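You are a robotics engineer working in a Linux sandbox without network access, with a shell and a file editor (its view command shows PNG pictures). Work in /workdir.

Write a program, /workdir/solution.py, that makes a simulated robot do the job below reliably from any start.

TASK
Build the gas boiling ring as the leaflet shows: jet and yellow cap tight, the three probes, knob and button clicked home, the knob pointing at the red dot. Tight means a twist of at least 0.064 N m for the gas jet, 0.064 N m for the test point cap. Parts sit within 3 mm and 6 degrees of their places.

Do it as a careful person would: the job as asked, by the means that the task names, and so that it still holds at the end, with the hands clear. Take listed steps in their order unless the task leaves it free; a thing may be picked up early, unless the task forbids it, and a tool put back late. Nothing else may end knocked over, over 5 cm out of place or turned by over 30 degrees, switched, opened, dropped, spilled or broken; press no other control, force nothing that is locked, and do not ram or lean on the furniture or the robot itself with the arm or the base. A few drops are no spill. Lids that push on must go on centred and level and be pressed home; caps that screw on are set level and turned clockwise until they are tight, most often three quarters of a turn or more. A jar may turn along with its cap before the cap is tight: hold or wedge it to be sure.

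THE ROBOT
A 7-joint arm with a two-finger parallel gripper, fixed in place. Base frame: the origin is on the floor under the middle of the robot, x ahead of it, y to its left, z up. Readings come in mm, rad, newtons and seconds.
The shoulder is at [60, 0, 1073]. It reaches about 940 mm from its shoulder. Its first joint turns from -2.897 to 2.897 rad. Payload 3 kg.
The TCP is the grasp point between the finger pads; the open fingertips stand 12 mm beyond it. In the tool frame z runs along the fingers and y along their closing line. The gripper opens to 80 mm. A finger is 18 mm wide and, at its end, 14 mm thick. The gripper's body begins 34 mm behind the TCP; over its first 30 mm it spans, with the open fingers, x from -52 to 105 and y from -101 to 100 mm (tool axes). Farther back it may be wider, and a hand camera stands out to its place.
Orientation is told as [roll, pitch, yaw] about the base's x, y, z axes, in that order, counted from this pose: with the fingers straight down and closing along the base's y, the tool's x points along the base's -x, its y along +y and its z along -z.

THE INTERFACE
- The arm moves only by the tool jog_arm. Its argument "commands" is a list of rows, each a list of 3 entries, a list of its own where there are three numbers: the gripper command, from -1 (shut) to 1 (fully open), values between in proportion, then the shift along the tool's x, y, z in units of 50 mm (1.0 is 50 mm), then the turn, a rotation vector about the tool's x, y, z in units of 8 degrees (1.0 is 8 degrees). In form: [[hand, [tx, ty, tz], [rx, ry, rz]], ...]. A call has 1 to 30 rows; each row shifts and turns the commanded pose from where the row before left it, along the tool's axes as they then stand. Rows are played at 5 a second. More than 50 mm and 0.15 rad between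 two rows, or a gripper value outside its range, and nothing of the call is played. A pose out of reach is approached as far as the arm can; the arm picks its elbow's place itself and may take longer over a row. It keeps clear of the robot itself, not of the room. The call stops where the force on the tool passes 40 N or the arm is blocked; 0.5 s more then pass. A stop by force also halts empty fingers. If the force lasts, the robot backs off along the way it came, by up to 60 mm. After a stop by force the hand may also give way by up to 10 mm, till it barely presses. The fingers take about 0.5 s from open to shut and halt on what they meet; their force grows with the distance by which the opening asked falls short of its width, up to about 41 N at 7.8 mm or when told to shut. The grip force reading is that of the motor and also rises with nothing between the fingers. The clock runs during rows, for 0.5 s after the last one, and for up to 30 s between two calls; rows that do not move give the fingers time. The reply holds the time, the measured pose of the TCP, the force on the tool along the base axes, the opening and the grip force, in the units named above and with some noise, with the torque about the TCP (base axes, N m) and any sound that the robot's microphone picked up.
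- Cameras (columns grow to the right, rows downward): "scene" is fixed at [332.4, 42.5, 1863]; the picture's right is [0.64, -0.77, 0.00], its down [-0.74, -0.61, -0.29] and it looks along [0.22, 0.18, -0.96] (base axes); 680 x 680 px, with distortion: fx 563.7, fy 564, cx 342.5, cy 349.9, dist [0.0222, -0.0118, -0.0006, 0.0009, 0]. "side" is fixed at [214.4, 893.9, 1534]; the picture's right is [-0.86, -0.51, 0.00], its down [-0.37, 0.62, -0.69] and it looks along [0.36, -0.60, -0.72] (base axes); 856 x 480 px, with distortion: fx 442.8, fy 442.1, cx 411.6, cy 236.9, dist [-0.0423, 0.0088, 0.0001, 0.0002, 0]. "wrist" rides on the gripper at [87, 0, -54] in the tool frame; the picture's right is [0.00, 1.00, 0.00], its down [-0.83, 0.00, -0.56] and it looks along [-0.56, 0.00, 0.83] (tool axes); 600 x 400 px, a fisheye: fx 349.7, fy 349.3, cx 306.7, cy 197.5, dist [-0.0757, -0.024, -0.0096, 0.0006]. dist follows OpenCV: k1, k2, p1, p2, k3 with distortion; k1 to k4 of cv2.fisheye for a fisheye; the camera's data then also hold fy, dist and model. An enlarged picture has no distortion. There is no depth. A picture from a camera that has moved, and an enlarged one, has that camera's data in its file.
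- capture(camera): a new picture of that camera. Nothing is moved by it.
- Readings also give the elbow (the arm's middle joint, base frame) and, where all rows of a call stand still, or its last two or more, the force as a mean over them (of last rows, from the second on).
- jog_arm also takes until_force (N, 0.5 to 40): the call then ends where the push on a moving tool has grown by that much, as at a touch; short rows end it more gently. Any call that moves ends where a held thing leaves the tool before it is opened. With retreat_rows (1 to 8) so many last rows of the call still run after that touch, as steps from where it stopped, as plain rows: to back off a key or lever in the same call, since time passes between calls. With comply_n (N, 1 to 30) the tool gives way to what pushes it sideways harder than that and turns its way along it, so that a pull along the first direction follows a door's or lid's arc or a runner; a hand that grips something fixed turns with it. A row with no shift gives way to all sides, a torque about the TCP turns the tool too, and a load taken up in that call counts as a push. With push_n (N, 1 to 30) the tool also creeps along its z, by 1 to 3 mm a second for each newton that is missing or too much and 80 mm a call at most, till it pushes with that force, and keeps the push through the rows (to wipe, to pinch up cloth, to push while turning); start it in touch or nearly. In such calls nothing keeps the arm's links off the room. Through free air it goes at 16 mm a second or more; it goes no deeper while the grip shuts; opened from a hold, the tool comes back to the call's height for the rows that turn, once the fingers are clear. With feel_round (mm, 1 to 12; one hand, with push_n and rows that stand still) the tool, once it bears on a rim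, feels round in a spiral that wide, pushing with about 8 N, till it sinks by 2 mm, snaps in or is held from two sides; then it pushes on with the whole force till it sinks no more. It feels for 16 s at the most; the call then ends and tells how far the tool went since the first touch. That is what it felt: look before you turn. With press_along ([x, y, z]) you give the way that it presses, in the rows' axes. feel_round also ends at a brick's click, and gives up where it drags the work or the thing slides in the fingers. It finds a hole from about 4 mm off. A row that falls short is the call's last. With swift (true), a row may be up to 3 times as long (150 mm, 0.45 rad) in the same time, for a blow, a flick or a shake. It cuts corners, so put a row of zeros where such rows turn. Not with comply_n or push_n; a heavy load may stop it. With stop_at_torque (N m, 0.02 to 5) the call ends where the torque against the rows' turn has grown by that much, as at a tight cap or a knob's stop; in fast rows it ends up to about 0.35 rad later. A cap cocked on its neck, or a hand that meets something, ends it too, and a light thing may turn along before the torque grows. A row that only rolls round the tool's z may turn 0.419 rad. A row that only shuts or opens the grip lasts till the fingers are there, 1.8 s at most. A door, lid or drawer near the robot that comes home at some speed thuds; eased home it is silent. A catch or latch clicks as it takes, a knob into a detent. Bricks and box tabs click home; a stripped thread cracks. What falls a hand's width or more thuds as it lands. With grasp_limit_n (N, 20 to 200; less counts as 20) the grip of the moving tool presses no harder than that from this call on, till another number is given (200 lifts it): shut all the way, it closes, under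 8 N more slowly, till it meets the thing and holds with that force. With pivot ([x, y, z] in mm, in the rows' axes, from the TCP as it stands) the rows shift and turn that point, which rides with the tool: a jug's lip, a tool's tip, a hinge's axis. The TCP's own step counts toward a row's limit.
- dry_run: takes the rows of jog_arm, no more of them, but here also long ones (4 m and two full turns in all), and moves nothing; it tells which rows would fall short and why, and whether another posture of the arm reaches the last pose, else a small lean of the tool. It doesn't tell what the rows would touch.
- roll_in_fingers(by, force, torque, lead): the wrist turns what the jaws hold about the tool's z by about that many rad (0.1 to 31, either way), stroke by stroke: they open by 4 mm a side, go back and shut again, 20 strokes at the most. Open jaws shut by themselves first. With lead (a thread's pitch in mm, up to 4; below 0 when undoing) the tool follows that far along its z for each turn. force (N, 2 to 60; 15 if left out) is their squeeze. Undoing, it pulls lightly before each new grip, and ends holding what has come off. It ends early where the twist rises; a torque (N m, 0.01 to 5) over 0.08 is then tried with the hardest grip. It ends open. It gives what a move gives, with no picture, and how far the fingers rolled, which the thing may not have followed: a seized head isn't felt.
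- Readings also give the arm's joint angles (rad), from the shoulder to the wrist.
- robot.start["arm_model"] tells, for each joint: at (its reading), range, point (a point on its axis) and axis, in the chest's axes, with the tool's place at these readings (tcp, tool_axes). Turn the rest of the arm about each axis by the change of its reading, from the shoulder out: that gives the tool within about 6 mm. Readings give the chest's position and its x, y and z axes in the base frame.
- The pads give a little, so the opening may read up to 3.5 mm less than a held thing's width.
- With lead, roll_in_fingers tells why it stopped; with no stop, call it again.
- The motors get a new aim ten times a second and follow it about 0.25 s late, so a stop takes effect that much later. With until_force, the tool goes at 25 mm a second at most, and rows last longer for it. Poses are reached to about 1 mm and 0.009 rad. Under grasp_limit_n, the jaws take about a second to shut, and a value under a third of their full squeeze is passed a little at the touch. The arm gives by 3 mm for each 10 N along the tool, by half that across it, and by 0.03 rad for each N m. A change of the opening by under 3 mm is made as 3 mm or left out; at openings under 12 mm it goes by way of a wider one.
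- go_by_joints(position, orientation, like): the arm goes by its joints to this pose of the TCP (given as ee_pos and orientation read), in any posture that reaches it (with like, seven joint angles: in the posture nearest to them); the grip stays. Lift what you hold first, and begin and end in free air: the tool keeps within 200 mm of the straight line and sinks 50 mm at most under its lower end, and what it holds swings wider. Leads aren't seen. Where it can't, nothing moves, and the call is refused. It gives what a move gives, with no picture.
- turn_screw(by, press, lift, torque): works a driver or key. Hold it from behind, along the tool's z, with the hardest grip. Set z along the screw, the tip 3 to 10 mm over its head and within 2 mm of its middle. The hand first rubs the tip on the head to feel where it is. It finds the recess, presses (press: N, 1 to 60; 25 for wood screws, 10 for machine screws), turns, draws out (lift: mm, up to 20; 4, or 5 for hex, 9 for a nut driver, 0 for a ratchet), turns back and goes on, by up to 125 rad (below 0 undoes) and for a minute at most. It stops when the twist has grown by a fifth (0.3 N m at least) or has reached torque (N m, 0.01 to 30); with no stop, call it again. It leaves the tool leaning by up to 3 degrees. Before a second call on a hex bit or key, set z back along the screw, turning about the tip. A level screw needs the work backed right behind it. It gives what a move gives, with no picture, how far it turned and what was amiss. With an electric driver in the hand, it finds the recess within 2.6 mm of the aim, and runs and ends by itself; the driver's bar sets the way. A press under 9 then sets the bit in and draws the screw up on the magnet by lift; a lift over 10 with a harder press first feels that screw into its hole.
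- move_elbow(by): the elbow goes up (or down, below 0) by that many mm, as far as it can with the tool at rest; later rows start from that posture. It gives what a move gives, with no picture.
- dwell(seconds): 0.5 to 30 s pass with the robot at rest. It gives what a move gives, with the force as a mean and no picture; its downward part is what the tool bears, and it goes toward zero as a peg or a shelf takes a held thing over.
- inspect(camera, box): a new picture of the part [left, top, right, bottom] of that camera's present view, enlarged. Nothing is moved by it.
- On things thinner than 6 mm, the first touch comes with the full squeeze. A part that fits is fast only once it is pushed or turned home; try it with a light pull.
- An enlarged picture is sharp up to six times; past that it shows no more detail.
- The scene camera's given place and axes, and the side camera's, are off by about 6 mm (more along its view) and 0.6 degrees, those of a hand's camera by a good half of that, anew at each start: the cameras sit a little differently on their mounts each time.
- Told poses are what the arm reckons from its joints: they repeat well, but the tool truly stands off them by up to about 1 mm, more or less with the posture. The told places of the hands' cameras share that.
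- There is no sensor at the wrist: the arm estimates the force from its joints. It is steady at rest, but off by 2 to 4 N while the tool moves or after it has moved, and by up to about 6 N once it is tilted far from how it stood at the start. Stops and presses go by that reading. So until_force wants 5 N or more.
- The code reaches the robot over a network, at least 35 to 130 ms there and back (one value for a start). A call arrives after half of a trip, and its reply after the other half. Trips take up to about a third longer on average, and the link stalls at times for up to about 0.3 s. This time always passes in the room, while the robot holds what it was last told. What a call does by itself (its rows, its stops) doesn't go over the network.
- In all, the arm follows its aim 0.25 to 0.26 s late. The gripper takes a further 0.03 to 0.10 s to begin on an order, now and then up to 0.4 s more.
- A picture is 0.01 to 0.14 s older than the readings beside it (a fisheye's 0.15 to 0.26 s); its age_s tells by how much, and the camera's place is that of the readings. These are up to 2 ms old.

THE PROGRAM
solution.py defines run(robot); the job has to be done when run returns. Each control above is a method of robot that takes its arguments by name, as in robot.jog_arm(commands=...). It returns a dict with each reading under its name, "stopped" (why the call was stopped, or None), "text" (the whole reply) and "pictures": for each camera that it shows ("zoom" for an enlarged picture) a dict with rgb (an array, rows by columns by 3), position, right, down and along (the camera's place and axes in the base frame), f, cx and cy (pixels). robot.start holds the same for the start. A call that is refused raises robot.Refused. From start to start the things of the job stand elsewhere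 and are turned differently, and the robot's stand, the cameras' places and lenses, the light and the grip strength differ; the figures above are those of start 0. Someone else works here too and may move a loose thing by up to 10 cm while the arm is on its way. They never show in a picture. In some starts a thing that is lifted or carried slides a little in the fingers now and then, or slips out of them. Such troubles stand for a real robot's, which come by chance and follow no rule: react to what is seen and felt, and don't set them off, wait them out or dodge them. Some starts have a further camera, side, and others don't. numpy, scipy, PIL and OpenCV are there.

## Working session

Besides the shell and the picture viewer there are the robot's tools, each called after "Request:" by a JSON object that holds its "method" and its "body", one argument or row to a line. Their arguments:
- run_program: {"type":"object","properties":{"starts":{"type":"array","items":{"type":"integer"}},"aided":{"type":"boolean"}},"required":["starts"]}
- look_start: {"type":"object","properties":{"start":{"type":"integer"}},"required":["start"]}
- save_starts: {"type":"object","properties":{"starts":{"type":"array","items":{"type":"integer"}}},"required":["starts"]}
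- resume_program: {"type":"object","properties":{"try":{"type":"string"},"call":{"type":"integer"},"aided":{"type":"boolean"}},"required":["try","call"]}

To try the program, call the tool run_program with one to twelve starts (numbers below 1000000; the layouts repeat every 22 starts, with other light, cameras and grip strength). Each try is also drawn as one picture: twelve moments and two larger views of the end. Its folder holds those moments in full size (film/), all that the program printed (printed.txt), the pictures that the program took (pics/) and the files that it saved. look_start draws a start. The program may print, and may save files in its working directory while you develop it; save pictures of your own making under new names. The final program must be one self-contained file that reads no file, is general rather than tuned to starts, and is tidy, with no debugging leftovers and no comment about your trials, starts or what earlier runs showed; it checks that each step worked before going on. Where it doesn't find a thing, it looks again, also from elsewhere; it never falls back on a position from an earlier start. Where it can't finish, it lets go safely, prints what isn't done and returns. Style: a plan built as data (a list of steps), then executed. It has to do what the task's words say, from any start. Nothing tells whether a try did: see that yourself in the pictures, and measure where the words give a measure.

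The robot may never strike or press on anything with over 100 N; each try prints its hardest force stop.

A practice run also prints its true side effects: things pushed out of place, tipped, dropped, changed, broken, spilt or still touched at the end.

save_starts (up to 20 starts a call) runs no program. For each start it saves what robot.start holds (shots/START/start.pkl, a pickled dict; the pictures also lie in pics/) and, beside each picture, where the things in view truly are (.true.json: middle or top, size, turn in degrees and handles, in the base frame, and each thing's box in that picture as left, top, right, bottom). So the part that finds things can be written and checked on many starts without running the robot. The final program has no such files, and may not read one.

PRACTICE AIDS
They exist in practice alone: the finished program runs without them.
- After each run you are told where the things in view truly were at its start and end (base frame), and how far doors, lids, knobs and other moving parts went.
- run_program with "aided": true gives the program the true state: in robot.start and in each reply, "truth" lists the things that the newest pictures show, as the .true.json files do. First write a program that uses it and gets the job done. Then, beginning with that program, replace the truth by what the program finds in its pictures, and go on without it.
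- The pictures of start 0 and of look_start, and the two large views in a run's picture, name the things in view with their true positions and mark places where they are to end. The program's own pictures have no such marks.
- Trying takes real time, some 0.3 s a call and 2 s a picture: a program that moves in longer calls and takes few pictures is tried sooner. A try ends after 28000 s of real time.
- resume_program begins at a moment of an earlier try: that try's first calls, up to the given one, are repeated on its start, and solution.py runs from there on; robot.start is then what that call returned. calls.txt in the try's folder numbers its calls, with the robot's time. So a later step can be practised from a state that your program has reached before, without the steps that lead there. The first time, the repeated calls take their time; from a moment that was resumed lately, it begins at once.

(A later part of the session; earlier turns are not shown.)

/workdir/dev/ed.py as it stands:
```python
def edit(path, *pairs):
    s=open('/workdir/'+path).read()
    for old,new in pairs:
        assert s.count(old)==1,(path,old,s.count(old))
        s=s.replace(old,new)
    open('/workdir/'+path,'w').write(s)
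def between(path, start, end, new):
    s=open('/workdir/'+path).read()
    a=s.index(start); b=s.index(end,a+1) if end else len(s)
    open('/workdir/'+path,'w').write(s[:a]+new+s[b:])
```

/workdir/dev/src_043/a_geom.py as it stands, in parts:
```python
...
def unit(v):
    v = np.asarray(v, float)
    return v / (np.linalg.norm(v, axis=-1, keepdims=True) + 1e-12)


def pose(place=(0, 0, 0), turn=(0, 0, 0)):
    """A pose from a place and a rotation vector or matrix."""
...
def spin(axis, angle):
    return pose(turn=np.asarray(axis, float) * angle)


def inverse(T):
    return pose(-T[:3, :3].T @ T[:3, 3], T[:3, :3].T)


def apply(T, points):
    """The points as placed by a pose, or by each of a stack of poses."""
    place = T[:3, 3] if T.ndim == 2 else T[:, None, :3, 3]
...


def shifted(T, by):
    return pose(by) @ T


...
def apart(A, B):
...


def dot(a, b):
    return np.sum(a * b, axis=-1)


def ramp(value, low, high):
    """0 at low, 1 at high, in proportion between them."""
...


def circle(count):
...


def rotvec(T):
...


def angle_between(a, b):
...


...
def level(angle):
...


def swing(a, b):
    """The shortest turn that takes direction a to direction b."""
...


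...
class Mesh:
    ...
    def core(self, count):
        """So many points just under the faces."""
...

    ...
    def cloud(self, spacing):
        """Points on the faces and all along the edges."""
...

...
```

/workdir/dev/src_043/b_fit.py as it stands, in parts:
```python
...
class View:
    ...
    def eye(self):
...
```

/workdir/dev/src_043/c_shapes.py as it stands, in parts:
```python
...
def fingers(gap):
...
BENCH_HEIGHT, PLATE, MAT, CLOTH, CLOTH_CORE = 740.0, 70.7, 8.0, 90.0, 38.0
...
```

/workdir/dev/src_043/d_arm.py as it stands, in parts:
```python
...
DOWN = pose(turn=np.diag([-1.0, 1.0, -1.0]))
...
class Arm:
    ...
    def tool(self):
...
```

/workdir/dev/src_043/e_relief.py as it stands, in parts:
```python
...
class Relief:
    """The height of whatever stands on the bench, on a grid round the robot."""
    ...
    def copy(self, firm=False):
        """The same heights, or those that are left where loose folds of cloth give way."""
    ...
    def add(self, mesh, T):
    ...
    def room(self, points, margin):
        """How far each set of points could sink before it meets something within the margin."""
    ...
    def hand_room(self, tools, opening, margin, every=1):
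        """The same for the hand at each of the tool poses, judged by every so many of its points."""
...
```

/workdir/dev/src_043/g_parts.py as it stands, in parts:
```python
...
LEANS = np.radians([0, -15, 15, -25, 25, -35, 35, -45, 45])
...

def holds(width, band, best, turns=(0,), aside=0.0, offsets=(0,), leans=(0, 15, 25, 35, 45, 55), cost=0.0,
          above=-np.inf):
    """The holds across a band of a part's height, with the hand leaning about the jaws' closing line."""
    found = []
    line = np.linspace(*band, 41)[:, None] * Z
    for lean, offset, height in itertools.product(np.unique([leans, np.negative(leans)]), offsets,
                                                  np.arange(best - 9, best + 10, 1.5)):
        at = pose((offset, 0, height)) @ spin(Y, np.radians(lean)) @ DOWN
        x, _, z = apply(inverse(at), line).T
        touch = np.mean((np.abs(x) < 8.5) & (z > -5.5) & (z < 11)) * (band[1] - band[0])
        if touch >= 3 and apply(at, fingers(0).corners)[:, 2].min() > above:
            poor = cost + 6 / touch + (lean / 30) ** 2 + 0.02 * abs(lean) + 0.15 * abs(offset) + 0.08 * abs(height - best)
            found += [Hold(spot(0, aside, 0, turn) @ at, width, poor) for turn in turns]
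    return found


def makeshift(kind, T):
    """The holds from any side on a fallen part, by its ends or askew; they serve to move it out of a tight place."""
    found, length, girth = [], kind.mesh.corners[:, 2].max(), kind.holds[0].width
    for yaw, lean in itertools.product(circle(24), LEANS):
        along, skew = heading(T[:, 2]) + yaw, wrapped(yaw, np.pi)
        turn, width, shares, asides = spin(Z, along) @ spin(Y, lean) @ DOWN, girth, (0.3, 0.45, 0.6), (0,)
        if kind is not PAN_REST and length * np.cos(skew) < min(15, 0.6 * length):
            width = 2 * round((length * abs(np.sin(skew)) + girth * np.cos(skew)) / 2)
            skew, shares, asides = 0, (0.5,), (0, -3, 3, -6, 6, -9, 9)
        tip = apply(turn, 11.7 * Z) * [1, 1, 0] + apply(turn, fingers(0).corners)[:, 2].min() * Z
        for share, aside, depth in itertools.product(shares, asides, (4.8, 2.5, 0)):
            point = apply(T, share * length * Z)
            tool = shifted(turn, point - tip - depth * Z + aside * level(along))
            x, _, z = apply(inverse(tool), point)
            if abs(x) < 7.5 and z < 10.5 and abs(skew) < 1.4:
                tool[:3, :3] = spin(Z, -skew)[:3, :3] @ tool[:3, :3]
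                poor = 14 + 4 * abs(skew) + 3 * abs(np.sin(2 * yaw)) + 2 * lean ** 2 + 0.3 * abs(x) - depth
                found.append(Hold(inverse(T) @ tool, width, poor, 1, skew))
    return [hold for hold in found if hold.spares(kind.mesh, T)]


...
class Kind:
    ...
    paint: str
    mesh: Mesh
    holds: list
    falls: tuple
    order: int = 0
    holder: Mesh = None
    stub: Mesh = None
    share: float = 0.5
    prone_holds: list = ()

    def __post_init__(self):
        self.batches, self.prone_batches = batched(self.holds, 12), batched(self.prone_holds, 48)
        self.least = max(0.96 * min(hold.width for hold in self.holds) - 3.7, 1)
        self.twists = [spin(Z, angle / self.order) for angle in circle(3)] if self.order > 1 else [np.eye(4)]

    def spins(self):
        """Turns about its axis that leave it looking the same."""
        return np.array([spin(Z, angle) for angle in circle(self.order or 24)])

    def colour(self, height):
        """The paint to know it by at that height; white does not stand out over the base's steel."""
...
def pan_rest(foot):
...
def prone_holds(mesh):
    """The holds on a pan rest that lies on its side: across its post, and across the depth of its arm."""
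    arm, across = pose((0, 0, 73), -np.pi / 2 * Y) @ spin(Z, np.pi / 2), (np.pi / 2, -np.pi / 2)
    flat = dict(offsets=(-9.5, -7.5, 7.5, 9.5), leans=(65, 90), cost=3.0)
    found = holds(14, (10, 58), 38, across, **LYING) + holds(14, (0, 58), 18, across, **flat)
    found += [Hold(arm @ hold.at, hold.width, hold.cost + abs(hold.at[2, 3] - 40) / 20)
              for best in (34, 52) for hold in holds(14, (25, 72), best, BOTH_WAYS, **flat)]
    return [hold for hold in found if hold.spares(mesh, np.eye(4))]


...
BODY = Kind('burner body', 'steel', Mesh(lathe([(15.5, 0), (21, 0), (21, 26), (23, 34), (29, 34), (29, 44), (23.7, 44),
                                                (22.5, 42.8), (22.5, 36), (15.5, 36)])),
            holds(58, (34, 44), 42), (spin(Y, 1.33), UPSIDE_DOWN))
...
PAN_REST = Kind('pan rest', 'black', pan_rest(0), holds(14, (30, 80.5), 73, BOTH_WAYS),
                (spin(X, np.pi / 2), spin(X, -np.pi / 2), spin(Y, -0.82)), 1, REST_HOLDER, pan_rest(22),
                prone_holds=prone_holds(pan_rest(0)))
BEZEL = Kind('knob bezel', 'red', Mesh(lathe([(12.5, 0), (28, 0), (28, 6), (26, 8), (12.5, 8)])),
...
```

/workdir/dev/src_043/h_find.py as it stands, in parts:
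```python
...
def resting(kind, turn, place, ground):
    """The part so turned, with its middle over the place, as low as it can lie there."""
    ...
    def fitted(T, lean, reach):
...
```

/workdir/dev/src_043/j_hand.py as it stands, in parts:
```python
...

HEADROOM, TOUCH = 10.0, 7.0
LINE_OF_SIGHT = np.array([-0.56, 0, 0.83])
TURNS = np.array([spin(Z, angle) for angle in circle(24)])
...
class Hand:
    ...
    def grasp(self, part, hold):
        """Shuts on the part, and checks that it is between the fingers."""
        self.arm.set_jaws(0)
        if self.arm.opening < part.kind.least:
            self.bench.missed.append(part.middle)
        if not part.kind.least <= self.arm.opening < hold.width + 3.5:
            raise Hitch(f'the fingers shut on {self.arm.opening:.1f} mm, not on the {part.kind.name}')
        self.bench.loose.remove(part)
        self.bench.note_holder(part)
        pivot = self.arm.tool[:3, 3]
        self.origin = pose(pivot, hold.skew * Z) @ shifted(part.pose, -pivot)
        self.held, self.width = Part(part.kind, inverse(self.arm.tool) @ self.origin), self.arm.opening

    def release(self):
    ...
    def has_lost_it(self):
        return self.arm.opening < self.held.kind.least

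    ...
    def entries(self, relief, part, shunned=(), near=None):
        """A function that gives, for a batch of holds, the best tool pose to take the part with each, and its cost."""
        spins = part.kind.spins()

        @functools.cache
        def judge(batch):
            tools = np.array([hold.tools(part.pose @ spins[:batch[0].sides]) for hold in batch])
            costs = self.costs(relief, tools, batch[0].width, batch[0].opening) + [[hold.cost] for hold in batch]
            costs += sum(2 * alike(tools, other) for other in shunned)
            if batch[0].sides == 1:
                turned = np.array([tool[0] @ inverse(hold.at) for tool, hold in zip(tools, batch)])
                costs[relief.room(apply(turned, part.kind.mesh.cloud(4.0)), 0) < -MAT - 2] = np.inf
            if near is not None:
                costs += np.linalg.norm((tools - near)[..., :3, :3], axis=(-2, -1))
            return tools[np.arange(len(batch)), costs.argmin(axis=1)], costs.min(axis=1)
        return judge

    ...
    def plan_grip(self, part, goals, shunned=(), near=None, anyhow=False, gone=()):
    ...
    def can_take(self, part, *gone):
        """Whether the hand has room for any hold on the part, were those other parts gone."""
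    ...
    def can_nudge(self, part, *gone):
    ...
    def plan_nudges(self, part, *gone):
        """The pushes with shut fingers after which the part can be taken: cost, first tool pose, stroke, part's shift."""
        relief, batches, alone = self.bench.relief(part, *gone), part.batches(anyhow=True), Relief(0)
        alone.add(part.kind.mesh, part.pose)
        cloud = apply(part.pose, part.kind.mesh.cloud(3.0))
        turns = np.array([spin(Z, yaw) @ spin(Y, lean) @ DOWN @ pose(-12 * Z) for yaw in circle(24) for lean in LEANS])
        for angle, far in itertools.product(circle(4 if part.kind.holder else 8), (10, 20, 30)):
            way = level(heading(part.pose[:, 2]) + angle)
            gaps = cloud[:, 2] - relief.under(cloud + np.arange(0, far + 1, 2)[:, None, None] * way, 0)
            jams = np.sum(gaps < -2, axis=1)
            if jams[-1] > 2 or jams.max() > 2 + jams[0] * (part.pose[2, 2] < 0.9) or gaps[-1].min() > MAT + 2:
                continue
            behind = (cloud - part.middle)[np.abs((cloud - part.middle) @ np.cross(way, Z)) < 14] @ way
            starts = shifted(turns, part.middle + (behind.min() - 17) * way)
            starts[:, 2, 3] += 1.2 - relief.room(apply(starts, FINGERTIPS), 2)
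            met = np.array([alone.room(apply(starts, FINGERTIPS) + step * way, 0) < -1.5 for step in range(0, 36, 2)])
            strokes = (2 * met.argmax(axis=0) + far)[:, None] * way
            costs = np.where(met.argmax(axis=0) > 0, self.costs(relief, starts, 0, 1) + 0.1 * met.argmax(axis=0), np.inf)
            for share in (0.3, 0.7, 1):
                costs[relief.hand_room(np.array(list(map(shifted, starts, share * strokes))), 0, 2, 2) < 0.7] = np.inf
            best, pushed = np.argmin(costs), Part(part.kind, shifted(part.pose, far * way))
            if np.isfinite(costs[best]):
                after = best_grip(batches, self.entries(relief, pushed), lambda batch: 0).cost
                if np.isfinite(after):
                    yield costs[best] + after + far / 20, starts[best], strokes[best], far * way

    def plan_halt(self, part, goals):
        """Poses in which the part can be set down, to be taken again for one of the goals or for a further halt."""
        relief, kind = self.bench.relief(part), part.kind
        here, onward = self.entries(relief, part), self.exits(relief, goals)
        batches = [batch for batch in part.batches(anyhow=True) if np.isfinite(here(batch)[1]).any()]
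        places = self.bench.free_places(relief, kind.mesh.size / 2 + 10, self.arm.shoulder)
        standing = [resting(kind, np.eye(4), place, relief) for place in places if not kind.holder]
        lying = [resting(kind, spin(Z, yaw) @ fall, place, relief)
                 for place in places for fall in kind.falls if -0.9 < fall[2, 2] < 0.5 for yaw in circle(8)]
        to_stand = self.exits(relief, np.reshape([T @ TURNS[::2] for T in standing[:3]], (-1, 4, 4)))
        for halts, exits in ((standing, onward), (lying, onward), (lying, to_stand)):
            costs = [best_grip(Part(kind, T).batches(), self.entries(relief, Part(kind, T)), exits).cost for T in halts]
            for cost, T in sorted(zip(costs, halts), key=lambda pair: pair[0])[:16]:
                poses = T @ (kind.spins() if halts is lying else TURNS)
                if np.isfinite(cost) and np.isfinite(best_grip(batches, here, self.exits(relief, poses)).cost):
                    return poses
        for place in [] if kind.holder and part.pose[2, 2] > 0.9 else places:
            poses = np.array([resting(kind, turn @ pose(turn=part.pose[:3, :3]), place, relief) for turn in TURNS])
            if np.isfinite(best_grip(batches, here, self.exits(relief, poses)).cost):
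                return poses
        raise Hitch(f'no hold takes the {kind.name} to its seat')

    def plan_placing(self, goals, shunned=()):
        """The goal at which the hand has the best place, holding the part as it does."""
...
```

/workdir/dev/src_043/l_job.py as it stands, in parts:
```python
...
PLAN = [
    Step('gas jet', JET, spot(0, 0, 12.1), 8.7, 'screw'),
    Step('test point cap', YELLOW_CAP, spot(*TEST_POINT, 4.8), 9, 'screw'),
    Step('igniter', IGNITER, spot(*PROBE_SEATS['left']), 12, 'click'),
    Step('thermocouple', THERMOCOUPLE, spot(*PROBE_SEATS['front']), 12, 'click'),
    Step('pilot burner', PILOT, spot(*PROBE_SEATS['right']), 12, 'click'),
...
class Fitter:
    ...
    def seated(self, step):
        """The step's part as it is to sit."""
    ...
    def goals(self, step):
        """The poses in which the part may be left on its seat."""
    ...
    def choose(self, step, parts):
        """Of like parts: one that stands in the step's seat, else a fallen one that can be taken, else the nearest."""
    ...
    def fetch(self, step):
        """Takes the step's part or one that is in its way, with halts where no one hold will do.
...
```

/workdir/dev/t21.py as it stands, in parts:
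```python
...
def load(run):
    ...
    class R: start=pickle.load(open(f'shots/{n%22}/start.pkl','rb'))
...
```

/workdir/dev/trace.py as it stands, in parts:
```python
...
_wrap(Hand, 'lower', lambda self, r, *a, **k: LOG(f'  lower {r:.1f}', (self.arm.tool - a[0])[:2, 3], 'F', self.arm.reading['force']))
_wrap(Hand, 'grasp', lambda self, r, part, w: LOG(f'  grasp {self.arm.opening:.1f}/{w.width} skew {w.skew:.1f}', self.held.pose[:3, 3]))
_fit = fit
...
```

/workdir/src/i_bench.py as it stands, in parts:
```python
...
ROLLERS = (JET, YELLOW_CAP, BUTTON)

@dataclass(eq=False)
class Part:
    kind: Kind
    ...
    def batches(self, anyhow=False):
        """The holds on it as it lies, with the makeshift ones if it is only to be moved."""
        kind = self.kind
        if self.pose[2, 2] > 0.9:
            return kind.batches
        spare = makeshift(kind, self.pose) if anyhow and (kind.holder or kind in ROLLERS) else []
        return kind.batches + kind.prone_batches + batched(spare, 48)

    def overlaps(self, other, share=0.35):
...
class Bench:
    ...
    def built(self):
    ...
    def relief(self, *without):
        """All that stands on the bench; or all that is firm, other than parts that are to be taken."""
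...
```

View /workdir/v/a.png

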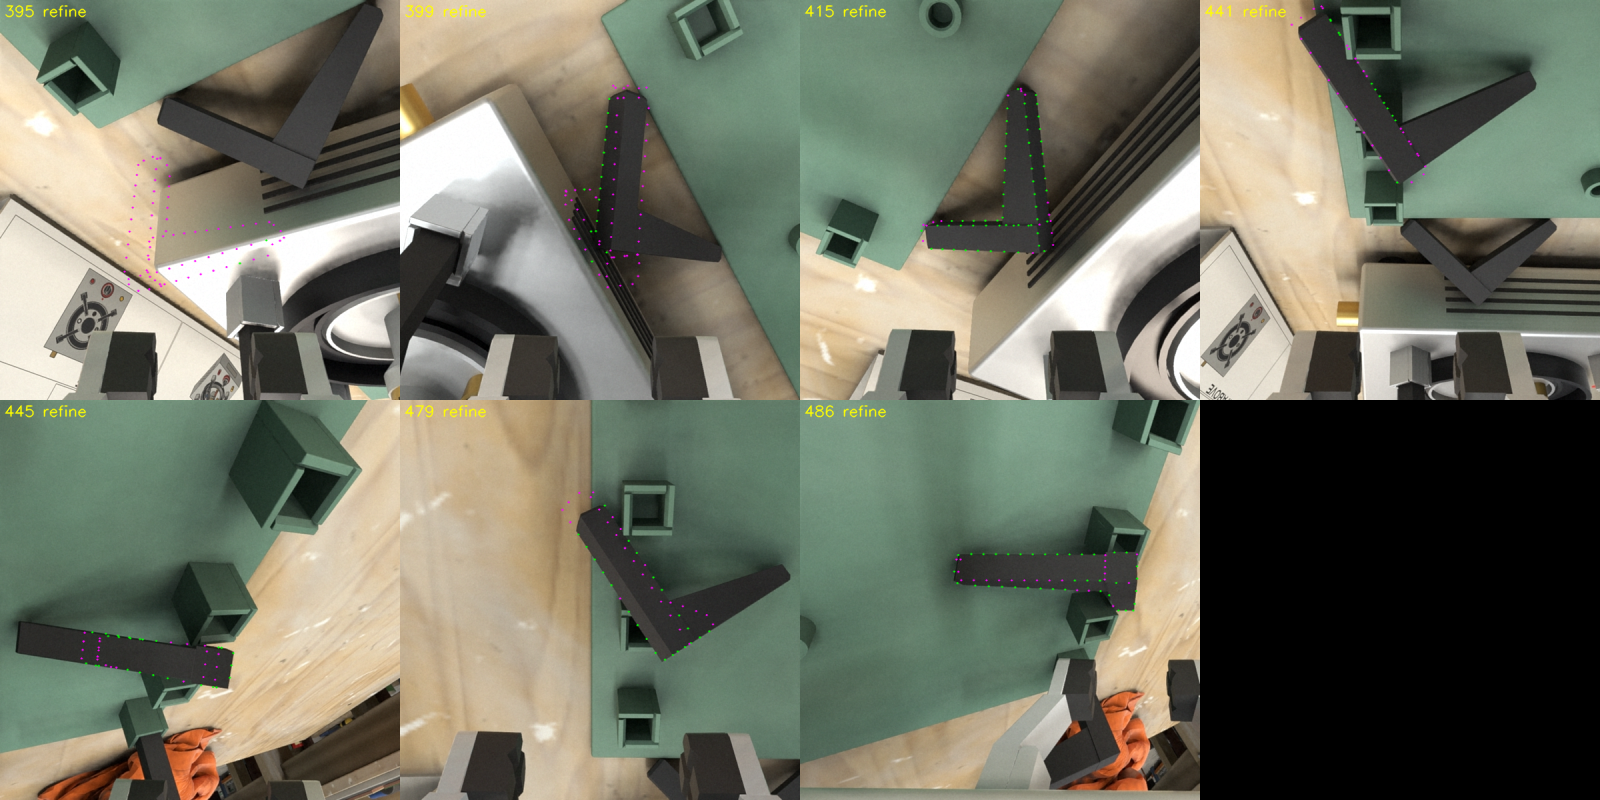

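```bash
cd /workdir && sed -n 1,75p src/a_geom.py | grep -E "^def |^[A-Z]" ; grep -nE "    def " src/a_geom.py src/b_fit.py | cut -d: -f3- ; sed -n '/^class View/,/^class Trace/p' src/b_fit.py; cat src/f_eyes.py; cat dev/res.py dev/mkp.py
```

```text
X, Y, Z = np.eye(3)
def unit(v):
def pose(place=(0, 0, 0), turn=(0, 0, 0)):
def spin(axis, angle):
def inverse(T):
def apply(T, points):
def shifted(T, by):
def raised(T, by):
def apart(A, B):
def dot(a, b):
def ramp(value, low, high):
def circle(count):
def rotvec(T):
def angle_between(a, b):
    def __init__(self, *solids):
    def skin(self, spacing):
    def core(self, count):
    def cloud(self, spacing):
    def hides(self, eye, points):
    def outline(self, eye, spacing):
    def along(self, edges, share):
    def __init__(self, picture, mount=None, cast=(0, 0), tool=None, opening=None):
    def eye(self):
    def flatten(self, points):
    def project(self, points):
    def rays(self, pixels):
    def on_plane(self, pixels, height):
    def scale(self, point):
    def inside(self, pixels, margin=0.0):
    def sees(self, points, screens):
    def cover(self, mesh, T, margin=3):
    def smooth(self, sigma, colour=None):
    def grain(self, sigma, colour):
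    def sample(self, pixels, sigma=1.0, colour=None):
    def __init__(self, view, mesh, T, reach, count, screens=(), colour=None):
    def _search(self, way, reach):
    def match(self, seen, tolerance):
    def support(self, seen, tolerance):
    def slide(self, seen):
class View:
    """An undistorted picture with the camera's told pose, and the colour cast of its light."""

    def __init__(self, picture, mount=None, cast=(0, 0), tool=None, opening=None):
        self.rgb = np.ascontiguousarray(picture['rgb'])
        self.f, self.middle = picture['f'], np.array([picture['cx'], picture['cy']])
        axes = np.array([picture['right'], picture['down'], picture['along']], float).T
        self.told = pose(picture['position'], Rotation.from_matrix(axes).as_matrix())
        self.camera = self.told if mount is None else self.told @ mount
        self.cast, self.tool, self.opening = cast, tool, opening
        self.size = np.array(self.rgb.shape[1::-1])
        self.known, self.kept = [], {}

    @property
    def eye(self):
        return self.camera[:3, 3]

    def flatten(self, points):
        return points[..., :2] / np.maximum(points[..., 2:], 1e-3) * self.f + self.middle

    def project(self, points):
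        return self.flatten(apply(inverse(self.camera), points))

    def rays(self, pixels):
        flat = (np.asarray(pixels, float) - self.middle) / self.f
        return unit(np.concatenate([flat, np.ones_like(flat[..., :1])], axis=-1)) @ self.camera[:3, :3].T

    def on_plane(self, pixels, height):
        rays = self.rays(pixels)
        return self.eye + rays * (height - self.eye[2]) / np.minimum(rays[..., 2:], -1e-3)

    def scale(self, point):
        """Pixels to a mm at that point."""
        return self.f / max(apply(inverse(self.camera), point)[2], 1.0)

    def inside(self, pixels, margin=0.0):
        return np.all((pixels >= margin) & (pixels <= self.size - 1 - margin), axis=-1)

    def sees(self, points, screens):
        """Which of the points are hidden by none of the screens, each a mesh with its pose."""
        seen = np.ones(len(points), bool)
        for mesh, T in screens:
            seen[seen] = ~mesh.hides(apply(inverse(T), self.eye), apply(inverse(T), points[seen]))
        return seen

    def cover(self, mesh, T, margin=3):
        """The pixels that the solids cover, and so many more round them."""
        mask = np.zeros(self.rgb.shape[:2], np.uint8)
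        for triangle in np.rint(self.project(apply(T, mesh.corners))).clip(-9999, 9999).astype(np.int32)[mesh.triangles]:
            cv2.fillConvexPoly(mask, triangle, 1)
        return cv2.dilate(mask, np.ones((2 * margin + 1, 2 * margin + 1), np.uint8)) > 0

    def smooth(self, sigma, colour=None):
        """The picture blurred, with a like contrast in dark and light parts; a vivid paint is a layer of its own."""
        sigma = round(2 ** (round(2 * np.log2(sigma)) / 2), 2)
        key = sigma, colour if colour in VIVID else None
        if key not in self.kept and key[1]:
            self.kept[key] = np.dstack([self.smooth(sigma), 70 * cv2.GaussianBlur(paint(self, colour), (0, 0), sigma)])
        elif key not in self.kept:
            self.kept[key] = 20 * np.sqrt(cv2.GaussianBlur(self.rgb.astype(np.float32), (0, 0), sigma) + 8)

    def grain(self, sigma, colour):
        """Where the picture has edges and which way they face, as vectors at twice their angle."""
        key = 'grain', round(2 * np.log2(max(sigma, 0.7))), colour if colour in VIVID else None
        if key not in self.kept:
            sigma = 2 ** (key[1] / 2)
            tones = self.smooth(max(0.5 * sigma, 0.7), colour)
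            dx, dy = (cv2.Sobel(tones, -1, *order) * max(0.5 * sigma, 1.2) / 3 for order in ((1, 0), (0, 1)))
            power = dot(dx, dx) + dot(dy, dy)
            facing = np.dstack([dot(dx, dx) - dot(dy, dy), 2 * dot(dx, dy)]) / (power + 250)[..., None]
            self.kept[key] = cv2.GaussianBlur(facing, (0, 0), sigma)

    def sample(self, pixels, sigma=1.0, colour=None):
        grid = pixels.astype(np.float32).reshape(len(pixels), -1, 2)
        out = cv2.remap(self.smooth(sigma, colour), grid, None, cv2.INTER_LINEAR, borderMode=cv2.BORDER_REPLICATE)
        return out.reshape(*pixels.shape[:-1], -1)


class Trace:


# ---------------------------------------------------------------- the cameras

class Eyes:
    """Takes enlarged pictures with the hand's camera, and picks the places to take them from."""

    def __init__(self, arm):
        self.arm, self.lens = arm, arm.robot.start['pictures']['wrist']
        self.rig = inverse(arm.tool) @ View(self.lens).told
        self.mount, self.cast = np.eye(4), (0, 0)

    def pixel(self, point):
        """Where a point lies in the camera's distorted picture, and the pixels to a mm there."""
        lens, seen = self.lens, apply(inverse(self.arm.tool @ self.rig), point)
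        matrix = np.array([[lens['f'], 0, lens['cx']], [0, lens.get('fy', lens['f']), lens['cy']], [0, 0, 1]])
        project = cv2.fisheye.projectPoints if lens.get('model') == 'fisheye' else cv2.projectPoints
        pixel = project(seen.reshape(1, 1, 3), np.zeros(3), np.zeros(3), matrix, np.array(lens.get('dist', [0] * 4), float))[0]
        return pixel.ravel(), lens['f'] / np.linalg.norm(seen)

    def zoom(self, point, radius):
        """A picture of what lies within the radius of the point."""
        size = np.array(self.lens['rgb'].shape[1::-1])
        pixel, scale = self.pixel(point)
        half = min(max(radius * scale, 34), size.min() / 2)
        middle = np.clip(pixel, half, size - half)
        box = np.rint([*(middle - half), *(middle + half)]).astype(int).tolist()
        view = View(self.arm.call('inspect', camera='wrist', box=box)['pictures']['zoom'], self.mount, self.cast,
                    opening=self.arm.opening)
        view.tool = view.told @ inverse(self.rig)
        return view

    def viewpoint(self, relief, point, distance, slant, unlike=()):
        """A free tool pose that aims the camera at the point, from another side than the given views."""
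        stretch, yaws, pitches = np.array(list(itertools.product((0.8, 1, 1.3, 1.7), circle(12), (1.1, 0.8, 0.5, 0.25, 0, -0.3)))).T
        tools = np.array([spin(Z, yaw) @ spin(Y, pitch) @ DOWN for yaw, pitch in zip(yaws, pitches)])
        looks = (tools @ self.rig)[:, :3]
        eyes = point - (distance * stretch)[:, None] * looks[:, :, 2]
        tools[:, :3, 3] = eyes - looks[:, :, 3]
        posture, now = self.arm.posture(tools), self.arm.posture(self.arm.tool)
        cost = (2 * posture.strain + 3 * (np.arccos(-looks[:, 2, 2]) - slant) ** 2 + 2 * np.abs(stretch - 1)
                + 0.6 * pitches ** 2 + 0.1 * np.abs(posture.roll - now.roll) + 3 * relief.screens(eyes, point))
        cost[np.minimum(relief.hand_room(tools, self.arm.opening, 16, 5), relief.arm_room(posture, 16)) < 15] = np.inf
        for view in unlike:
            cost += 2 * ramp(looks[:, :, 2] @ unit(point - view.eye), 0.75, 1.0)
        if np.isinf(cost.min()):
            raise Hitch('there is no place to look from')
        return tools[np.argmin(cost)]
# resume: the first DONE steps count as fitted, and only UPTO steps are done
def _run(robot):
    robot.start = {**robot.start, **robot.dwell(seconds=0.5), 'pictures': robot.capture(camera='wrist')['pictures']}
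    fitter = Fitter(robot, PLAN)
    fitter.bench.fitted = {s: s.seat for s in PLAN[:DONE]}
    fitter.bench.holders = [(REST_HOLDER if k == 'pan rest' else PROBE_HOLDER, spot(*v)) for k, v in globals().get('HOLDERS', [])]
    built = fitter.bench.built
    fitter.bench.built = lambda: built() if fitter.bench.base is not None else []
    if fitter.prepare():
        while fitter.left() and PLAN.index(fitter.left()[0]) < UPTO and fitter.perform(fitter.left()[0]): pass
        fitter.withdraw()
    print('left', [s.name for s in fitter.left()])
# writes dev/p.py for a resume: run DONE UPTO ATTEMPTS
import sys,pickle,numpy as np
d=pickle.load(open(sys.argv[1]+'/bench.pkl','rb'))
H=[(k,[round(float(x),2) for x in (*T[:3,3],np.arctan2(T[1,0],T[0,0]))]) for k,T in d['loose'] if k in('pan rest','igniter','thermocouple','pilot burner')]
open('/workdir/dev/p.py','w').write(f"DONE, UPTO, ATTEMPTS = {sys.argv[2]}, {sys.argv[3]}, {sys.argv[4]}\nHOLDERS = {H}\n")
```

```bash
cd /workdir && cat > dev/drops.py <<'E'
# offline: plausible fallen poses on the height map, and whether the planner has a way to take them
from t21 import *
from multiprocessing import Pool
def settle(kind,R,place,rng):
    P=kind.mesh.cloud(3.0); P=P[rng.permutation(len(P))[:500]]; P=np.vstack([P,kind.mesh.corners[::max(1,len(kind.mesh.corners)//100)]])
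    c=kind.mesh.core(400).mean(axis=0) if kind is PAN_REST else kind.mesh.middle; P=P-c
    Q=Rotation.from_rotvec(level(rng.uniform(0,7))*rng.uniform(0.2,1.9 if kind.mesh.size<45 or kind.holder or kind is BODY else 0.7))*Rotation.from_rotvec(Z*rng.uniform(0,7))
    xy=np.array(place[:2]); 
    def h(M,xy):
        W=np.einsum('nij,pj->npi',M,P); W[...,:2]+=xy[:,None]
        return -R.room(W,0)
    z=h(Q.as_matrix()[None],xy[None])[0]
    for it in range(260):
        s=10**rng.uniform(-1.2,0,(32,1)); d=rng.normal(0,2.5,(32,2))*s; Qs=Rotation.from_rotvec(rng.normal(0,0.1,(32,3))*s)*Q
        zs=h(Qs.as_matrix(),xy+d); e=zs+0.15*np.linalg.norm(d,axis=1)+1e3*(zs<z-6); i=np.argmin(e)
        if e[i]<z: z,xy,Q=zs[i],xy+d[i],Qs[i]
    return pose((*xy,z),Q.as_matrix())@pose(-c)
def scene(run,index):
    F=load(run); b=F.bench; F.scout.plate=b.base[2,3]; first=None
    for s in PLAN[:index+1]:
        p=min((p for p in b.loose if p.kind is s.kind),key=lambda p:apart(p.pose,b.base)); b.loose.remove(p)
        if s is not PLAN[index]: b.fitted[s]=s.seat
    return F,p
RUNS=sorted(r for r in glob.glob('runs/04[0134]_start*'))
def case(seed):
    rng=np.random.default_rng(seed); index=rng.choice([0,1,2,4,5,6,6,7,8,9,10,11,12,9,10,11,12,13,14,15])
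    F,p=scene(RUNS[rng.integers(len(RUNS))],index); b=F.bench; s=PLAN[index]
    a,z=p.middle,F.seated(s).middle
    for _ in range(20):
        place=a+(z-a)*rng.uniform(0,1)+rng.normal(0,20,3)
        if (place-b.place(0,0))@(b.place(0,1)-b.place(0,0))>-150: break
    part=Part(s.kind,settle(s.kind,b.relief(),place,rng),0.5); b.loose.append(part)
    return F,s,part
def judge(seed):
    F,s,part=case(seed); h=F.hand; t0=time.time(); b=F.bench
    if h.can_take(part): r='take'
    else:
        near=sorted([o for o in b.loose+[x for x in b.built() if x.kind is PAN_REST] if o is not part],key=lambda o:np.linalg.norm(o.middle-part.middle))[:8]
        r='others' if h.can_take(part,*near) else 'nudge' if h.can_nudge(part,*near) else 'STUCK'
    return seed,s.kind.name,r,apply(inverse(b.base),part.middle),np.degrees(angle_between(part.pose[:3,2],Z)),time.time()-t0
if __name__=='__main__':
    cv2.setNumThreads(1)
    seeds=range(int(sys.argv[1]),int(sys.argv[2])) if len(sys.argv)==3 else map(int,sys.argv[1].split(','))
    with Pool(2) as pool: out=pool.map(judge,list(seeds),1)
    import collections
    for k in sorted({o[1] for o in out}): print(k,dict(collections.Counter(o[2] for o in out if o[1]==k)),f'{max(o[5] for o in out if o[1]==k):.0f}s')
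    for o in out:
        if o[2]=='STUCK': print(o[0],o[1],o[3].round(),f'{o[4]:.0f}')
E
export OMP_NUM_THREADS=1 OPENBLAS_NUM_THREADS=1; time python dev/drops.py 0 200
```

```text
burner body {'take': 15, 'STUCK': 2} 0s
burner cap {'take': 14} 0s
flame ring {'take': 9, 'others': 1} 0s
gas jet {'others': 4, 'take': 4, 'nudge': 1} 3s
gas knob {'STUCK': 5, 'take': 4, 'others': 1, 'nudge': 1} 5s
igniter {'others': 4, 'take': 4, 'STUCK': 2} 1s
knob bezel {'take': 11, 'STUCK': 1, 'nudge': 1} 1s
pan rest {'STUCK': 18, 'take': 56, 'others': 5, 'nudge': 3} 3s
pilot burner {'others': 3, 'take': 4} 1s
spark button {'take': 13} 0s
spill ring {'take': 4} 0s
test point cap {'take': 9, 'others': 1} 1s
1 pan rest [135.  62. -62.] 47
5 pan rest [65. 29. 10.] 69
7 gas knob [  47. -153.   13.] 131
8 pan rest [-9. 30. 34.] 90
15 gas knob [  78. -183.  -16.] 138
16 pan rest [-136.  -37.  -63.] 84
29 gas knob [ 140. -157.  -57.] 129
44 pan rest [135.  35. -64.] 90
50 pan rest [ 33. -15.  45.] 146
53 pan rest [ 72. -18.  46.] 94
59 pan rest [-146.  -83.  -63.] 47
70 pan rest [135.  -8. -61.] 84
75 pan rest [141.  53. -62.] 83
80 gas knob [ 350. -120.  -50.] 131
85 pan rest [139.  55. -63.] 47
105 burner body [-7. 35. 26.] 77
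109 pan rest [ 41. -33.  50.] 74
110 pan rest [130.   5. -64.] 90
115 pan rest [153. -20. -22.] 90
124 knob bezel [  65. -175.  -28.] 88
125 pan rest [167.  56. -60.] 63
126 burner body [-63. -20.  34.] 81
133 pan rest [120.  90. -62.] 84
151 pan rest [135.  42. -63.] 47
155 igniter [ 15. -25.   6.] 90
170 pan rest [-155.  -69.  -60.] 55
191 igniter [16. 22.  6.] 90
197 gas knob [  90. -185.  -19.] 63
real	1m22.991s
user	2m40.124s
sys	0m1.519s
```

```bash
cd /workdir && grep -H "held thing left" runs/0[0-4]*/printed.txt | sed -E 's#runs/([0-9]+)_start([0-9]+)/printed.txt:([a-z ]+)[0-9]*:.*#\2 \3#' | sort -u | awk '{s=$1; $1=""; a[$0]=a[$0]" "s} END{for(k in a) print k":"a[k]}'; grep -c "held thing left" runs/04[0134]*/printed.txt | tr '\n' ' ' | sed 's#runs/##g; s#/printed.txt##g'; sed -n '/def skin/,/def hides/p' src/a_geom.py; grep -n "def swing" -A8 src/a_geom.py; grep -n "skew\|\.sides\|\.least\|spares\|\.tools(" src/*.py | cut -c1-60
```

```text
 burner body: 47 8
 pan rest: 0 19 21 46 49 8
 thermocouple: 10
 flame ring: 49 8
 knob bezel: 8
 spill ring: 26
 burner cap: 16
 gas knob: 0
040_start15:0 040_start16:1 040_start17:0 040_start18:0 041_start16:0 041_start2:0 041_start20:0 041_start21:2 043_start21:2 043_start23:0 043_start26:1 043_start32:0 044_start44:0 044_start46:1 044_start47:1 044_start49:4 044_start50:0 044_start51:0     def skin(self, spacing):
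        """Points strewn evenly over the faces, and the faces' normals there."""
        a, b, c = np.swapaxes(self.corners[self.triangles], 0, 1)
        ends = np.cumsum(np.linalg.norm(np.cross(b - a, c - a), axis=1) / 2)
        which = np.searchsorted(ends, np.arange(0, ends[-1], spacing ** 2))
        u, v = (np.arange(len(which))[:, None] * [0.7548777, 0.5698403] % 1).T[:, :, None]
        u, v = np.where(u + v > 1, 1 - u, u), np.where(u + v > 1, 1 - v, v)
        return a[which] + u * (b - a)[which] + v * (c - a)[which], self.facing[which]

    @functools.cache
    def core(self, count):
        """So many points just under the faces."""
        points, normals = self.skin(self.size / 40)
        return (points - normals)[np.linspace(0, len(points) - 1, count).astype(int)]

    @functools.cache
    def cloud(self, spacing):
        """Points on the faces and all along the edges."""
        a, b = self.corners[self.edges[:, 0]], self.corners[self.edges[:, 1]]
        counts = np.ceil(np.linalg.norm(b - a, axis=1) / spacing).astype(int)
        along = [np.linspace(p, q, n + 1)[1:-1] for p, q, n in zip(a, b, counts)]
        return np.vstack([self.corners, self.skin(spacing)[0], *along])

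    def hides(self, eye, points):
90:def swing(a, b):
91-    """The shortest turn that takes direction a to direction b."""
92-    axis = np.cross(a, b)
93-    if np.linalg.norm(axis) < 1e-9:
94-        axis = np.cross(a, X if abs(unit(a)[0]) < 0.9 else Y)
95-    return spin(unit(axis), angle_between(a, b))
96-
97-
98-# ---------------------------------------------------------------- solids and their visible edges
src/a_geom.py:160:        self.edges, self.sides, self.sharp
src/a_geom.py:208:        front = np.einsum('eij,ej->ei', se
src/g_parts.py:12:    Fingers that come down askew turn the 
src/g_parts.py:17:    skew: float = 0.0
src/g_parts.py:21:        return min((self.width + 21 * abs(
src/g_parts.py:26:        tools[..., :3, :3] = spin(Z, self.
src/g_parts.py:29:    def spares(self, mesh, T):
src/g_parts.py:31:        x, y, z = apply(inverse(self.tools
src/g_parts.py:52:    """The holds from any side on a fallen
src/g_parts.py:55:        along, skew = heading(T[:, 2]) + y
src/g_parts.py:57:        if kind is not PAN_REST and length
src/g_parts.py:58:            width = 2 * round((length * ab
src/g_parts.py:59:            skew, shares, asides = 0, (0.5
src/g_parts.py:65:            if abs(x) < 7.5 and z < 10.5 a
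src/g_parts.py:66:                tool[:3, :3] = spin(Z, -sk
src/g_parts.py:67:                poor = 14 + 4 * abs(skew) 
src/g_parts.py:68:                found.append(Hold(inverse(
src/g_parts.py:69:    return [hold for hold in found if hold
src/g_parts.py:97:        self.least = max(0.96 * min(hold.w
src/g_parts.py:153:    return [hold for hold in found if hol
src/j_hand.py:118:        if self.arm.opening < part.kind.le
src/j_hand.py:120:        if not part.kind.least <= self.arm
src/j_hand.py:125:        self.origin = pose(pivot, hold.ske
src/j_hand.py:157:        return self.arm.opening < self.hel
src/j_hand.py:189:            tools = np.array([hold.tools(p
src/j_hand.py:192:            if batch[0].sides == 1:
```

```bash
cd /workdir && cat > /tmp/e.py <<'E'
import sys; sys.path.insert(0,'/workdir/dev')
from ed import *
between('src/g_parts.py','LEANS = ','def holds(','''STANCES = np.array([spin(Z, yaw) @ spin(Y, lean) @ spin(X, cant) @ DOWN for yaw in circle(24)
                    for lean in np.radians([0, -15, 15, -25, 25, -35, 35, -45, 45]) for cant in (0, -0.25, 0.25, -0.48, 0.48)])


@dataclass(eq=False)
class Hold:
    """The tool's pose in a part's frame, the part's width there, how poor a hold it is, and how much wider the jaws open.

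    A makeshift hold has an entry of its own: the fingers come down askew, and turn the part as they shut."""
    at: np.ndarray
    width: float
    cost: float
    gap: float = 16
    entry: np.ndarray = None

    @property
    def opening(self):
        return min(self.width + self.gap, 80)

    def tools(self, part):
        """Where the tool may go to take the part."""
        return part.pose @ (part.kind.spins @ self.at if self.entry is None else self.entry[None])

    def spares(self, mesh):
        """Whether the open hand keeps clear of the part itself."""
        x, y, z = apply(inverse(self.at), mesh.cloud(4.0)).T
        return z.min() > -32 and not np.any((np.abs(x) < 12.5) & (np.abs(y) > self.opening / 2 - 3) & (z < 13.5))


''')
between('src/g_parts.py','def makeshift(','@dataclass(eq=False)\nclass Kind','''def pinches(kind, turns, point, depth):
    """The tool's poses, so turned in a part's frame, with the pads that far past a point in it; and its widths there."""
    down = unit(turns[:, 2, :3] * [1, 0, 1]) * -1
    tip = np.max(down[:, None] * fingers(0).corners, axis=1).sum(axis=1)
    return down, tip


@functools.lru_cache(4)
def makeshift(kind, *turn):
    """Batches of holds from any side on a part that lies so turned; they serve to move it out of a tight place."""
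    lie, alone, found = pose(turn=turn), Relief(-200), []
    alone.add(kind.mesh, lie)
    turns, cloud = inverse(lie) @ STANCES, kind.mesh.cloud(2.5)
    down = unit(STANCES[:, 2, :3] * [-1, 0, -1])
    tips = np.max(down @ fingers(0).corners.T, axis=1)
    for (point, faces), depth in itertools.product(kind.pinches, (9, 4.8, 2.5)):
        within = down * (tips - depth)[:, None]
        x, y, z = np.moveaxis((cloud[np.linalg.norm(cloud - point, axis=1) < 45] - point) @ turns[:, :3, :3] + within[:, None], -1, 0)
        met = (np.abs(x) < 9.5) & (z < 11.7) & (z > -12)
        low, high = np.min(y, axis=1, where=met, initial=0), np.max(y, axis=1, where=met, initial=0)
        pivots = point + turns[:, :3, 1] * (low + high)[:, None] / 2
        entries = turns.copy()
        entries[:, :3, 3] = pivots - np.einsum('nij,nj->ni', turns[:, :3, :3], within)
        lines = faces[np.argmax(turns[:, :3, 1] @ faces.T, axis=1)]
        skews = np.arccos(np.clip(dot(lines, turns[:, :3, 1]), -1, 1))
        widths = 4 * np.ceil((high - low) / 4)
        costs = (16 + 6 * skews + 4 * (1 + STANCES[:, 2, 2]) + 8 * STANCES[:, 2, 1] ** 2 + 6 / depth
                 + 0.04 * np.linalg.norm(point - kind.mesh.middle))
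        fit = (skews < np.where(widths > 44, 0.3, 1.1)) & (np.abs(within[:, 0]) < 7.6)
        for gap, width in itertools.product((14, 7), np.unique(widths[widths < 70])):
            which = np.flatnonzero(fit & (widths == width))
            if len(which):
                found += [Hold(pose(pivots[i]) @ swing(turns[i, :3, 1], lines[i]) @ pose(-pivots[i]) @ entries[i], width,
                               costs[i] + 28 / gap, gap, entries[i])
                          for i in which[alone.hand_room(lie @ entries[which], width + gap, 2, 2) > 0]]
    return batched(found, 200)


def batched(holds, size):
    """The holds in batches of one width and opening each, the best first."""
    batches = []
    for _, group in itertools.groupby(sorted(holds, key=lambda hold: (hold.width, hold.gap, hold.cost)),
                                      lambda hold: (hold.width, hold.gap)):
        group = list(group)
        batches += [tuple(group[first:first + size]) for first in range(0, len(group), size)]
    return sorted(batches, key=lambda batch: batch[0].cost)


''')
between('src/g_parts.py','def pinches(','@functools.lru_cache(4)','')
edit('src/g_parts.py',("""    prone_holds: list = ()
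""","""    prone_holds: list = ()
    pinches: list = ()
"""),("""
    def spins(self):
        \"\"\"Turns about its axis that leave it looking the same.\"\"\"
        return np.array([spin(Z, angle) for angle in circle(self.order or 24)])
""","""        self.spins = np.array([spin(Z, angle) for angle in circle(self.order or 24)])
        height, foot = self.mesh.corners[:, 2].max(), self.mesh.corners[self.mesh.corners[:, 2] < 0.1, 0].max()
        self.tipping = np.arctan2(foot, self.mesh.core(200)[:, 2].mean())
        faces = np.array([level(angle) for angle in circle(48)] + [Z, -Z] * (not self.holder))
        self.pinches = self.pinches or [(share * height * Z, faces) for share in (0.15, 0.3, 0.45, 0.6, 0.8)]
"""),("if hold.spares(mesh, np.eye(4))]","if hold.spares(mesh)]"),
("""                prone_holds=prone_holds(pan_rest(0)))""","""                prone_holds=prone_holds(pan_rest(0)),
                pinches=[(height * Z, np.array([X, -X, Y, -Y])) for height in range(5, 78, 12)]
                + [(73 * Z - along * X, np.array([Z, -Z, Y, -Y])) for along in range(20, 70, 12)])"""))
edit('src/i_bench.py',("""        kind = self.kind
        if self.pose[2, 2] > 0.9:
            return kind.batches
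        spare = makeshift(kind, self.pose) if anyhow and (kind.holder or kind in ROLLERS) else []
        return kind.batches + kind.prone_batches + batched(spare, 48)
""","""        kind, upright = self.kind, self.pose[2, 2] > 0.9
        spare = makeshift(kind, *rotvec(self.pose)) if anyhow and not (upright and kind.holder) else []
        return kind.batches + ([] if upright else kind.prone_batches) + spare
"""))
edit('src/j_hand.py',("""        if self.arm.opening < part.kind.least:
            self.bench.missed.append(part.middle)
        if not part.kind.least <= self.arm.opening < hold.width + 3.5:
""","""        least = part.kind.least if hold.entry is None else EMPTY
        if self.arm.opening < least:
            self.bench.missed.append(part.middle)
        if not least <= self.arm.opening < hold.width + 3.5:
"""),("""        pivot = self.arm.tool[:3, 3]
        self.origin = pose(pivot, hold.skew * Z) @ shifted(part.pose, -pivot)
        self.held, self.width = Part(part.kind, inverse(self.arm.tool) @ self.origin), self.arm.opening
""","""        self.held = Part(part.kind, inverse(self.arm.tool) @ part.pose if hold.entry is None else inverse(hold.at))
        self.origin, self.width = part.pose, self.arm.opening
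"""),("return self.arm.opening < self.held.kind.least","return self.arm.opening < min(self.held.kind.least, EMPTY)"),
("HEADROOM, TOUCH = 10.0, 7.0","HEADROOM, TOUCH, EMPTY = 10.0, 7.0, 4.0"),
("""        spins = part.kind.spins()

        @functools.cache
        def judge(batch):
            tools = np.array([hold.tools(part.pose @ spins[:batch[0].sides]) for hold in batch])
""","""        @functools.cache
        def judge(batch):
            tools = np.array([hold.tools(part) for hold in batch])
"""),("""            if batch[0].sides == 1:
                turned = np.array([tool[0] @ inverse(hold.at) for tool, hold in zip(tools, batch)])
                costs[relief.room(apply(turned, part.kind.mesh.cloud(4.0)), 0) < -MAT - 2] = np.inf
""","""            for index in np.flatnonzero(np.isfinite(costs[:, 0])) if batch[0].entry is not None else ():
                turned = tools[index, 0] @ inverse(batch[index].at)
                costs[index] += 8 * ramp(relief.room(apply(turned, part.kind.mesh.cloud(4.0)), 0), -3, -20)
"""),("""        turns = np.array([spin(Z, yaw) @ spin(Y, lean) @ DOWN @ pose(-12 * Z) for yaw in circle(24) for lean in LEANS])
""","""        turns = STANCES[::5] @ pose(-12 * Z)
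"""),("(kind.spins() if halts","(kind.spins if halts"),
("""        for place in [] if kind.holder and part.pose[2, 2] > 0.9 else places:
            poses = np.array([resting(kind, turn @ pose(turn=part.pose[:3, :3]), place, relief) for turn in TURNS])
""","""        righting, lie = rotvec(swing(part.pose[:3, 2], Z)), pose(turn=part.pose[:3, :3])
        lies = [pose(turn=righting - share * kind.tipping * unit(righting)) @ lie for share in (0.4, 0.7, 0.88)
                if not kind.holder and np.linalg.norm(righting) > kind.tipping]
        for lie, place in itertools.product([*lies, lie], [] if kind.holder and part.pose[2, 2] > 0.9 else places):
            poses = np.array([resting(kind, turn @ lie, place, relief) for turn in TURNS])
"""))
edit('dev/trace.py',("skew {w.skew:.1f}","gap {w.gap} skew {0 if w.entry is None else np.linalg.norm(rotvec(inverse(w.at) @ w.entry)):.1f}"))
E
python /tmp/e.py && export OMP_NUM_THREADS=1 OPENBLAS_NUM_THREADS=1 && time python dev/drops.py 1,5,7,8,15,16,29,44,50,53,59,70,75,80,85,105,109,110,115,124,125,126,133,151,155,170,191,197
```

```text
burner body {'take': 2} 3s
gas knob {'take': 5} 4s
igniter {'STUCK': 2} 4s
knob bezel {'STUCK': 1} 4s
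pan rest {'take': 18} 7s
124 knob bezel [  65. -175.  -28.] 88
155 igniter [ 15. -25.   6.] 90
191 igniter [16. 22.  6.] 90
real	1m23.489s
user	2m33.586s
sys	0m3.959s
```

```bash
cd /workdir && cat > dev/routes.py <<'E'
# offline: the whole route of a fallen part to its seat, with the motions left out
from drops import *
def route(seed):
    F,s,part=case(seed); h=F.hand; b=F.bench; t0=time.time(); log=[]; rng=np.random.default_rng(seed)
    at=apply(inverse(b.base),part.middle).round(); tilt=np.degrees(angle_between(part.pose[:3,2],Z))
    F.scout.locate=lambda kind,choose:(choose([p for p in b.loose if p.kind is kind]),None)
    def pick(p,view,goals,anyhow=False):
        g=h.plan_grip(p,goals,(),None,anyhow)
        if np.isinf(g.cost): return False
        log.append(f"{p.kind.name[:6] if p.kind is not s.kind else ''}{'M' if g.hold.entry is not None else 'h'}{g.cost:.0f}")
        b.loose.remove(p); h.held=Part(p.kind,inverse(g.hold.at)); h.width=g.hold.width-1; return True
    def set_down(goals):
        T=h.plan_placing(goals); k=h.held.kind; h.held=None; a=angle_between(T[:3,2],Z); log.append(f'halt{np.degrees(a):.0f}')
        if 0.05<a<k.tipping and not k.holder: T=resting(k,swing(T[:3,2],Z)@pose(turn=T[:3,:3]),apply(T,k.mesh.middle),b.ground)
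        elif k.holder and abs(a-np.pi/2)>0.02 or k is PAN_REST and abs(T[2,1])<0.99:
            fall=max((spin(Z,y)@f for y in circle(24) for f in k.falls[:2]),key=lambda f:np.trace(f[:3,:3].T@T[:3,:3])); T=resting(k,fall,apply(T,k.mesh.middle),b.ground)
        b.loose.append(Part(k,T,1))
    def nudge(p,sh):
        n=min(h.plan_nudges(p),key=lambda n:n[0]); p.pose=shifted(p.pose,n[3]); log.append('nudge')
    F.pick,F.set_down,h.nudge=pick,set_down,nudge
    res='LOOP'
    for _ in range(9):
        try:
            aim=F.fetch(s)
            if h.held: h.plan_placing(F.goals(aim))
            h.held=None
            if aim is s: res='ok'; break
            if aim in PLAN: b.fitted[aim]=aim.seat; log.append('fit')
            else: b.loose.append(Part(aim.kind,F.seated(aim).pose,1)); log.append('stand')
        except Hitch as e:
            if 'too tight' not in str(e): res='FAIL '+str(e)[:24]; break
    return seed,s.kind.name,res,at,tilt,time.time()-t0,' '.join(log)
if __name__=='__main__':
    cv2.setNumThreads(1)
    seeds=range(int(sys.argv[1]),int(sys.argv[2])) if len(sys.argv)==3 else map(int,sys.argv[1].split(','))
    with Pool(2) as pool: out=pool.map(route,list(seeds),1)
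    import collections
    for k in sorted({o[1] for o in out}): print(k,dict(collections.Counter(o[2][:4] for o in out if o[1]==k)),f'{max(o[5] for o in out if o[1]==k):.0f}s')
    for o in out:
        if o[2]!='ok' or len(out)<15: print(o[0],o[1],o[2],o[3],f'{o[4]:.0f} {o[5]:.0f}s',o[6][:110])
E
export OMP_NUM_THREADS=1 OPENBLAS_NUM_THREADS=1; time timeout 570 python dev/routes.py 0 60
```

```text
real	9m30.019s
user	0m1.818s
sys	0m0.093s
```

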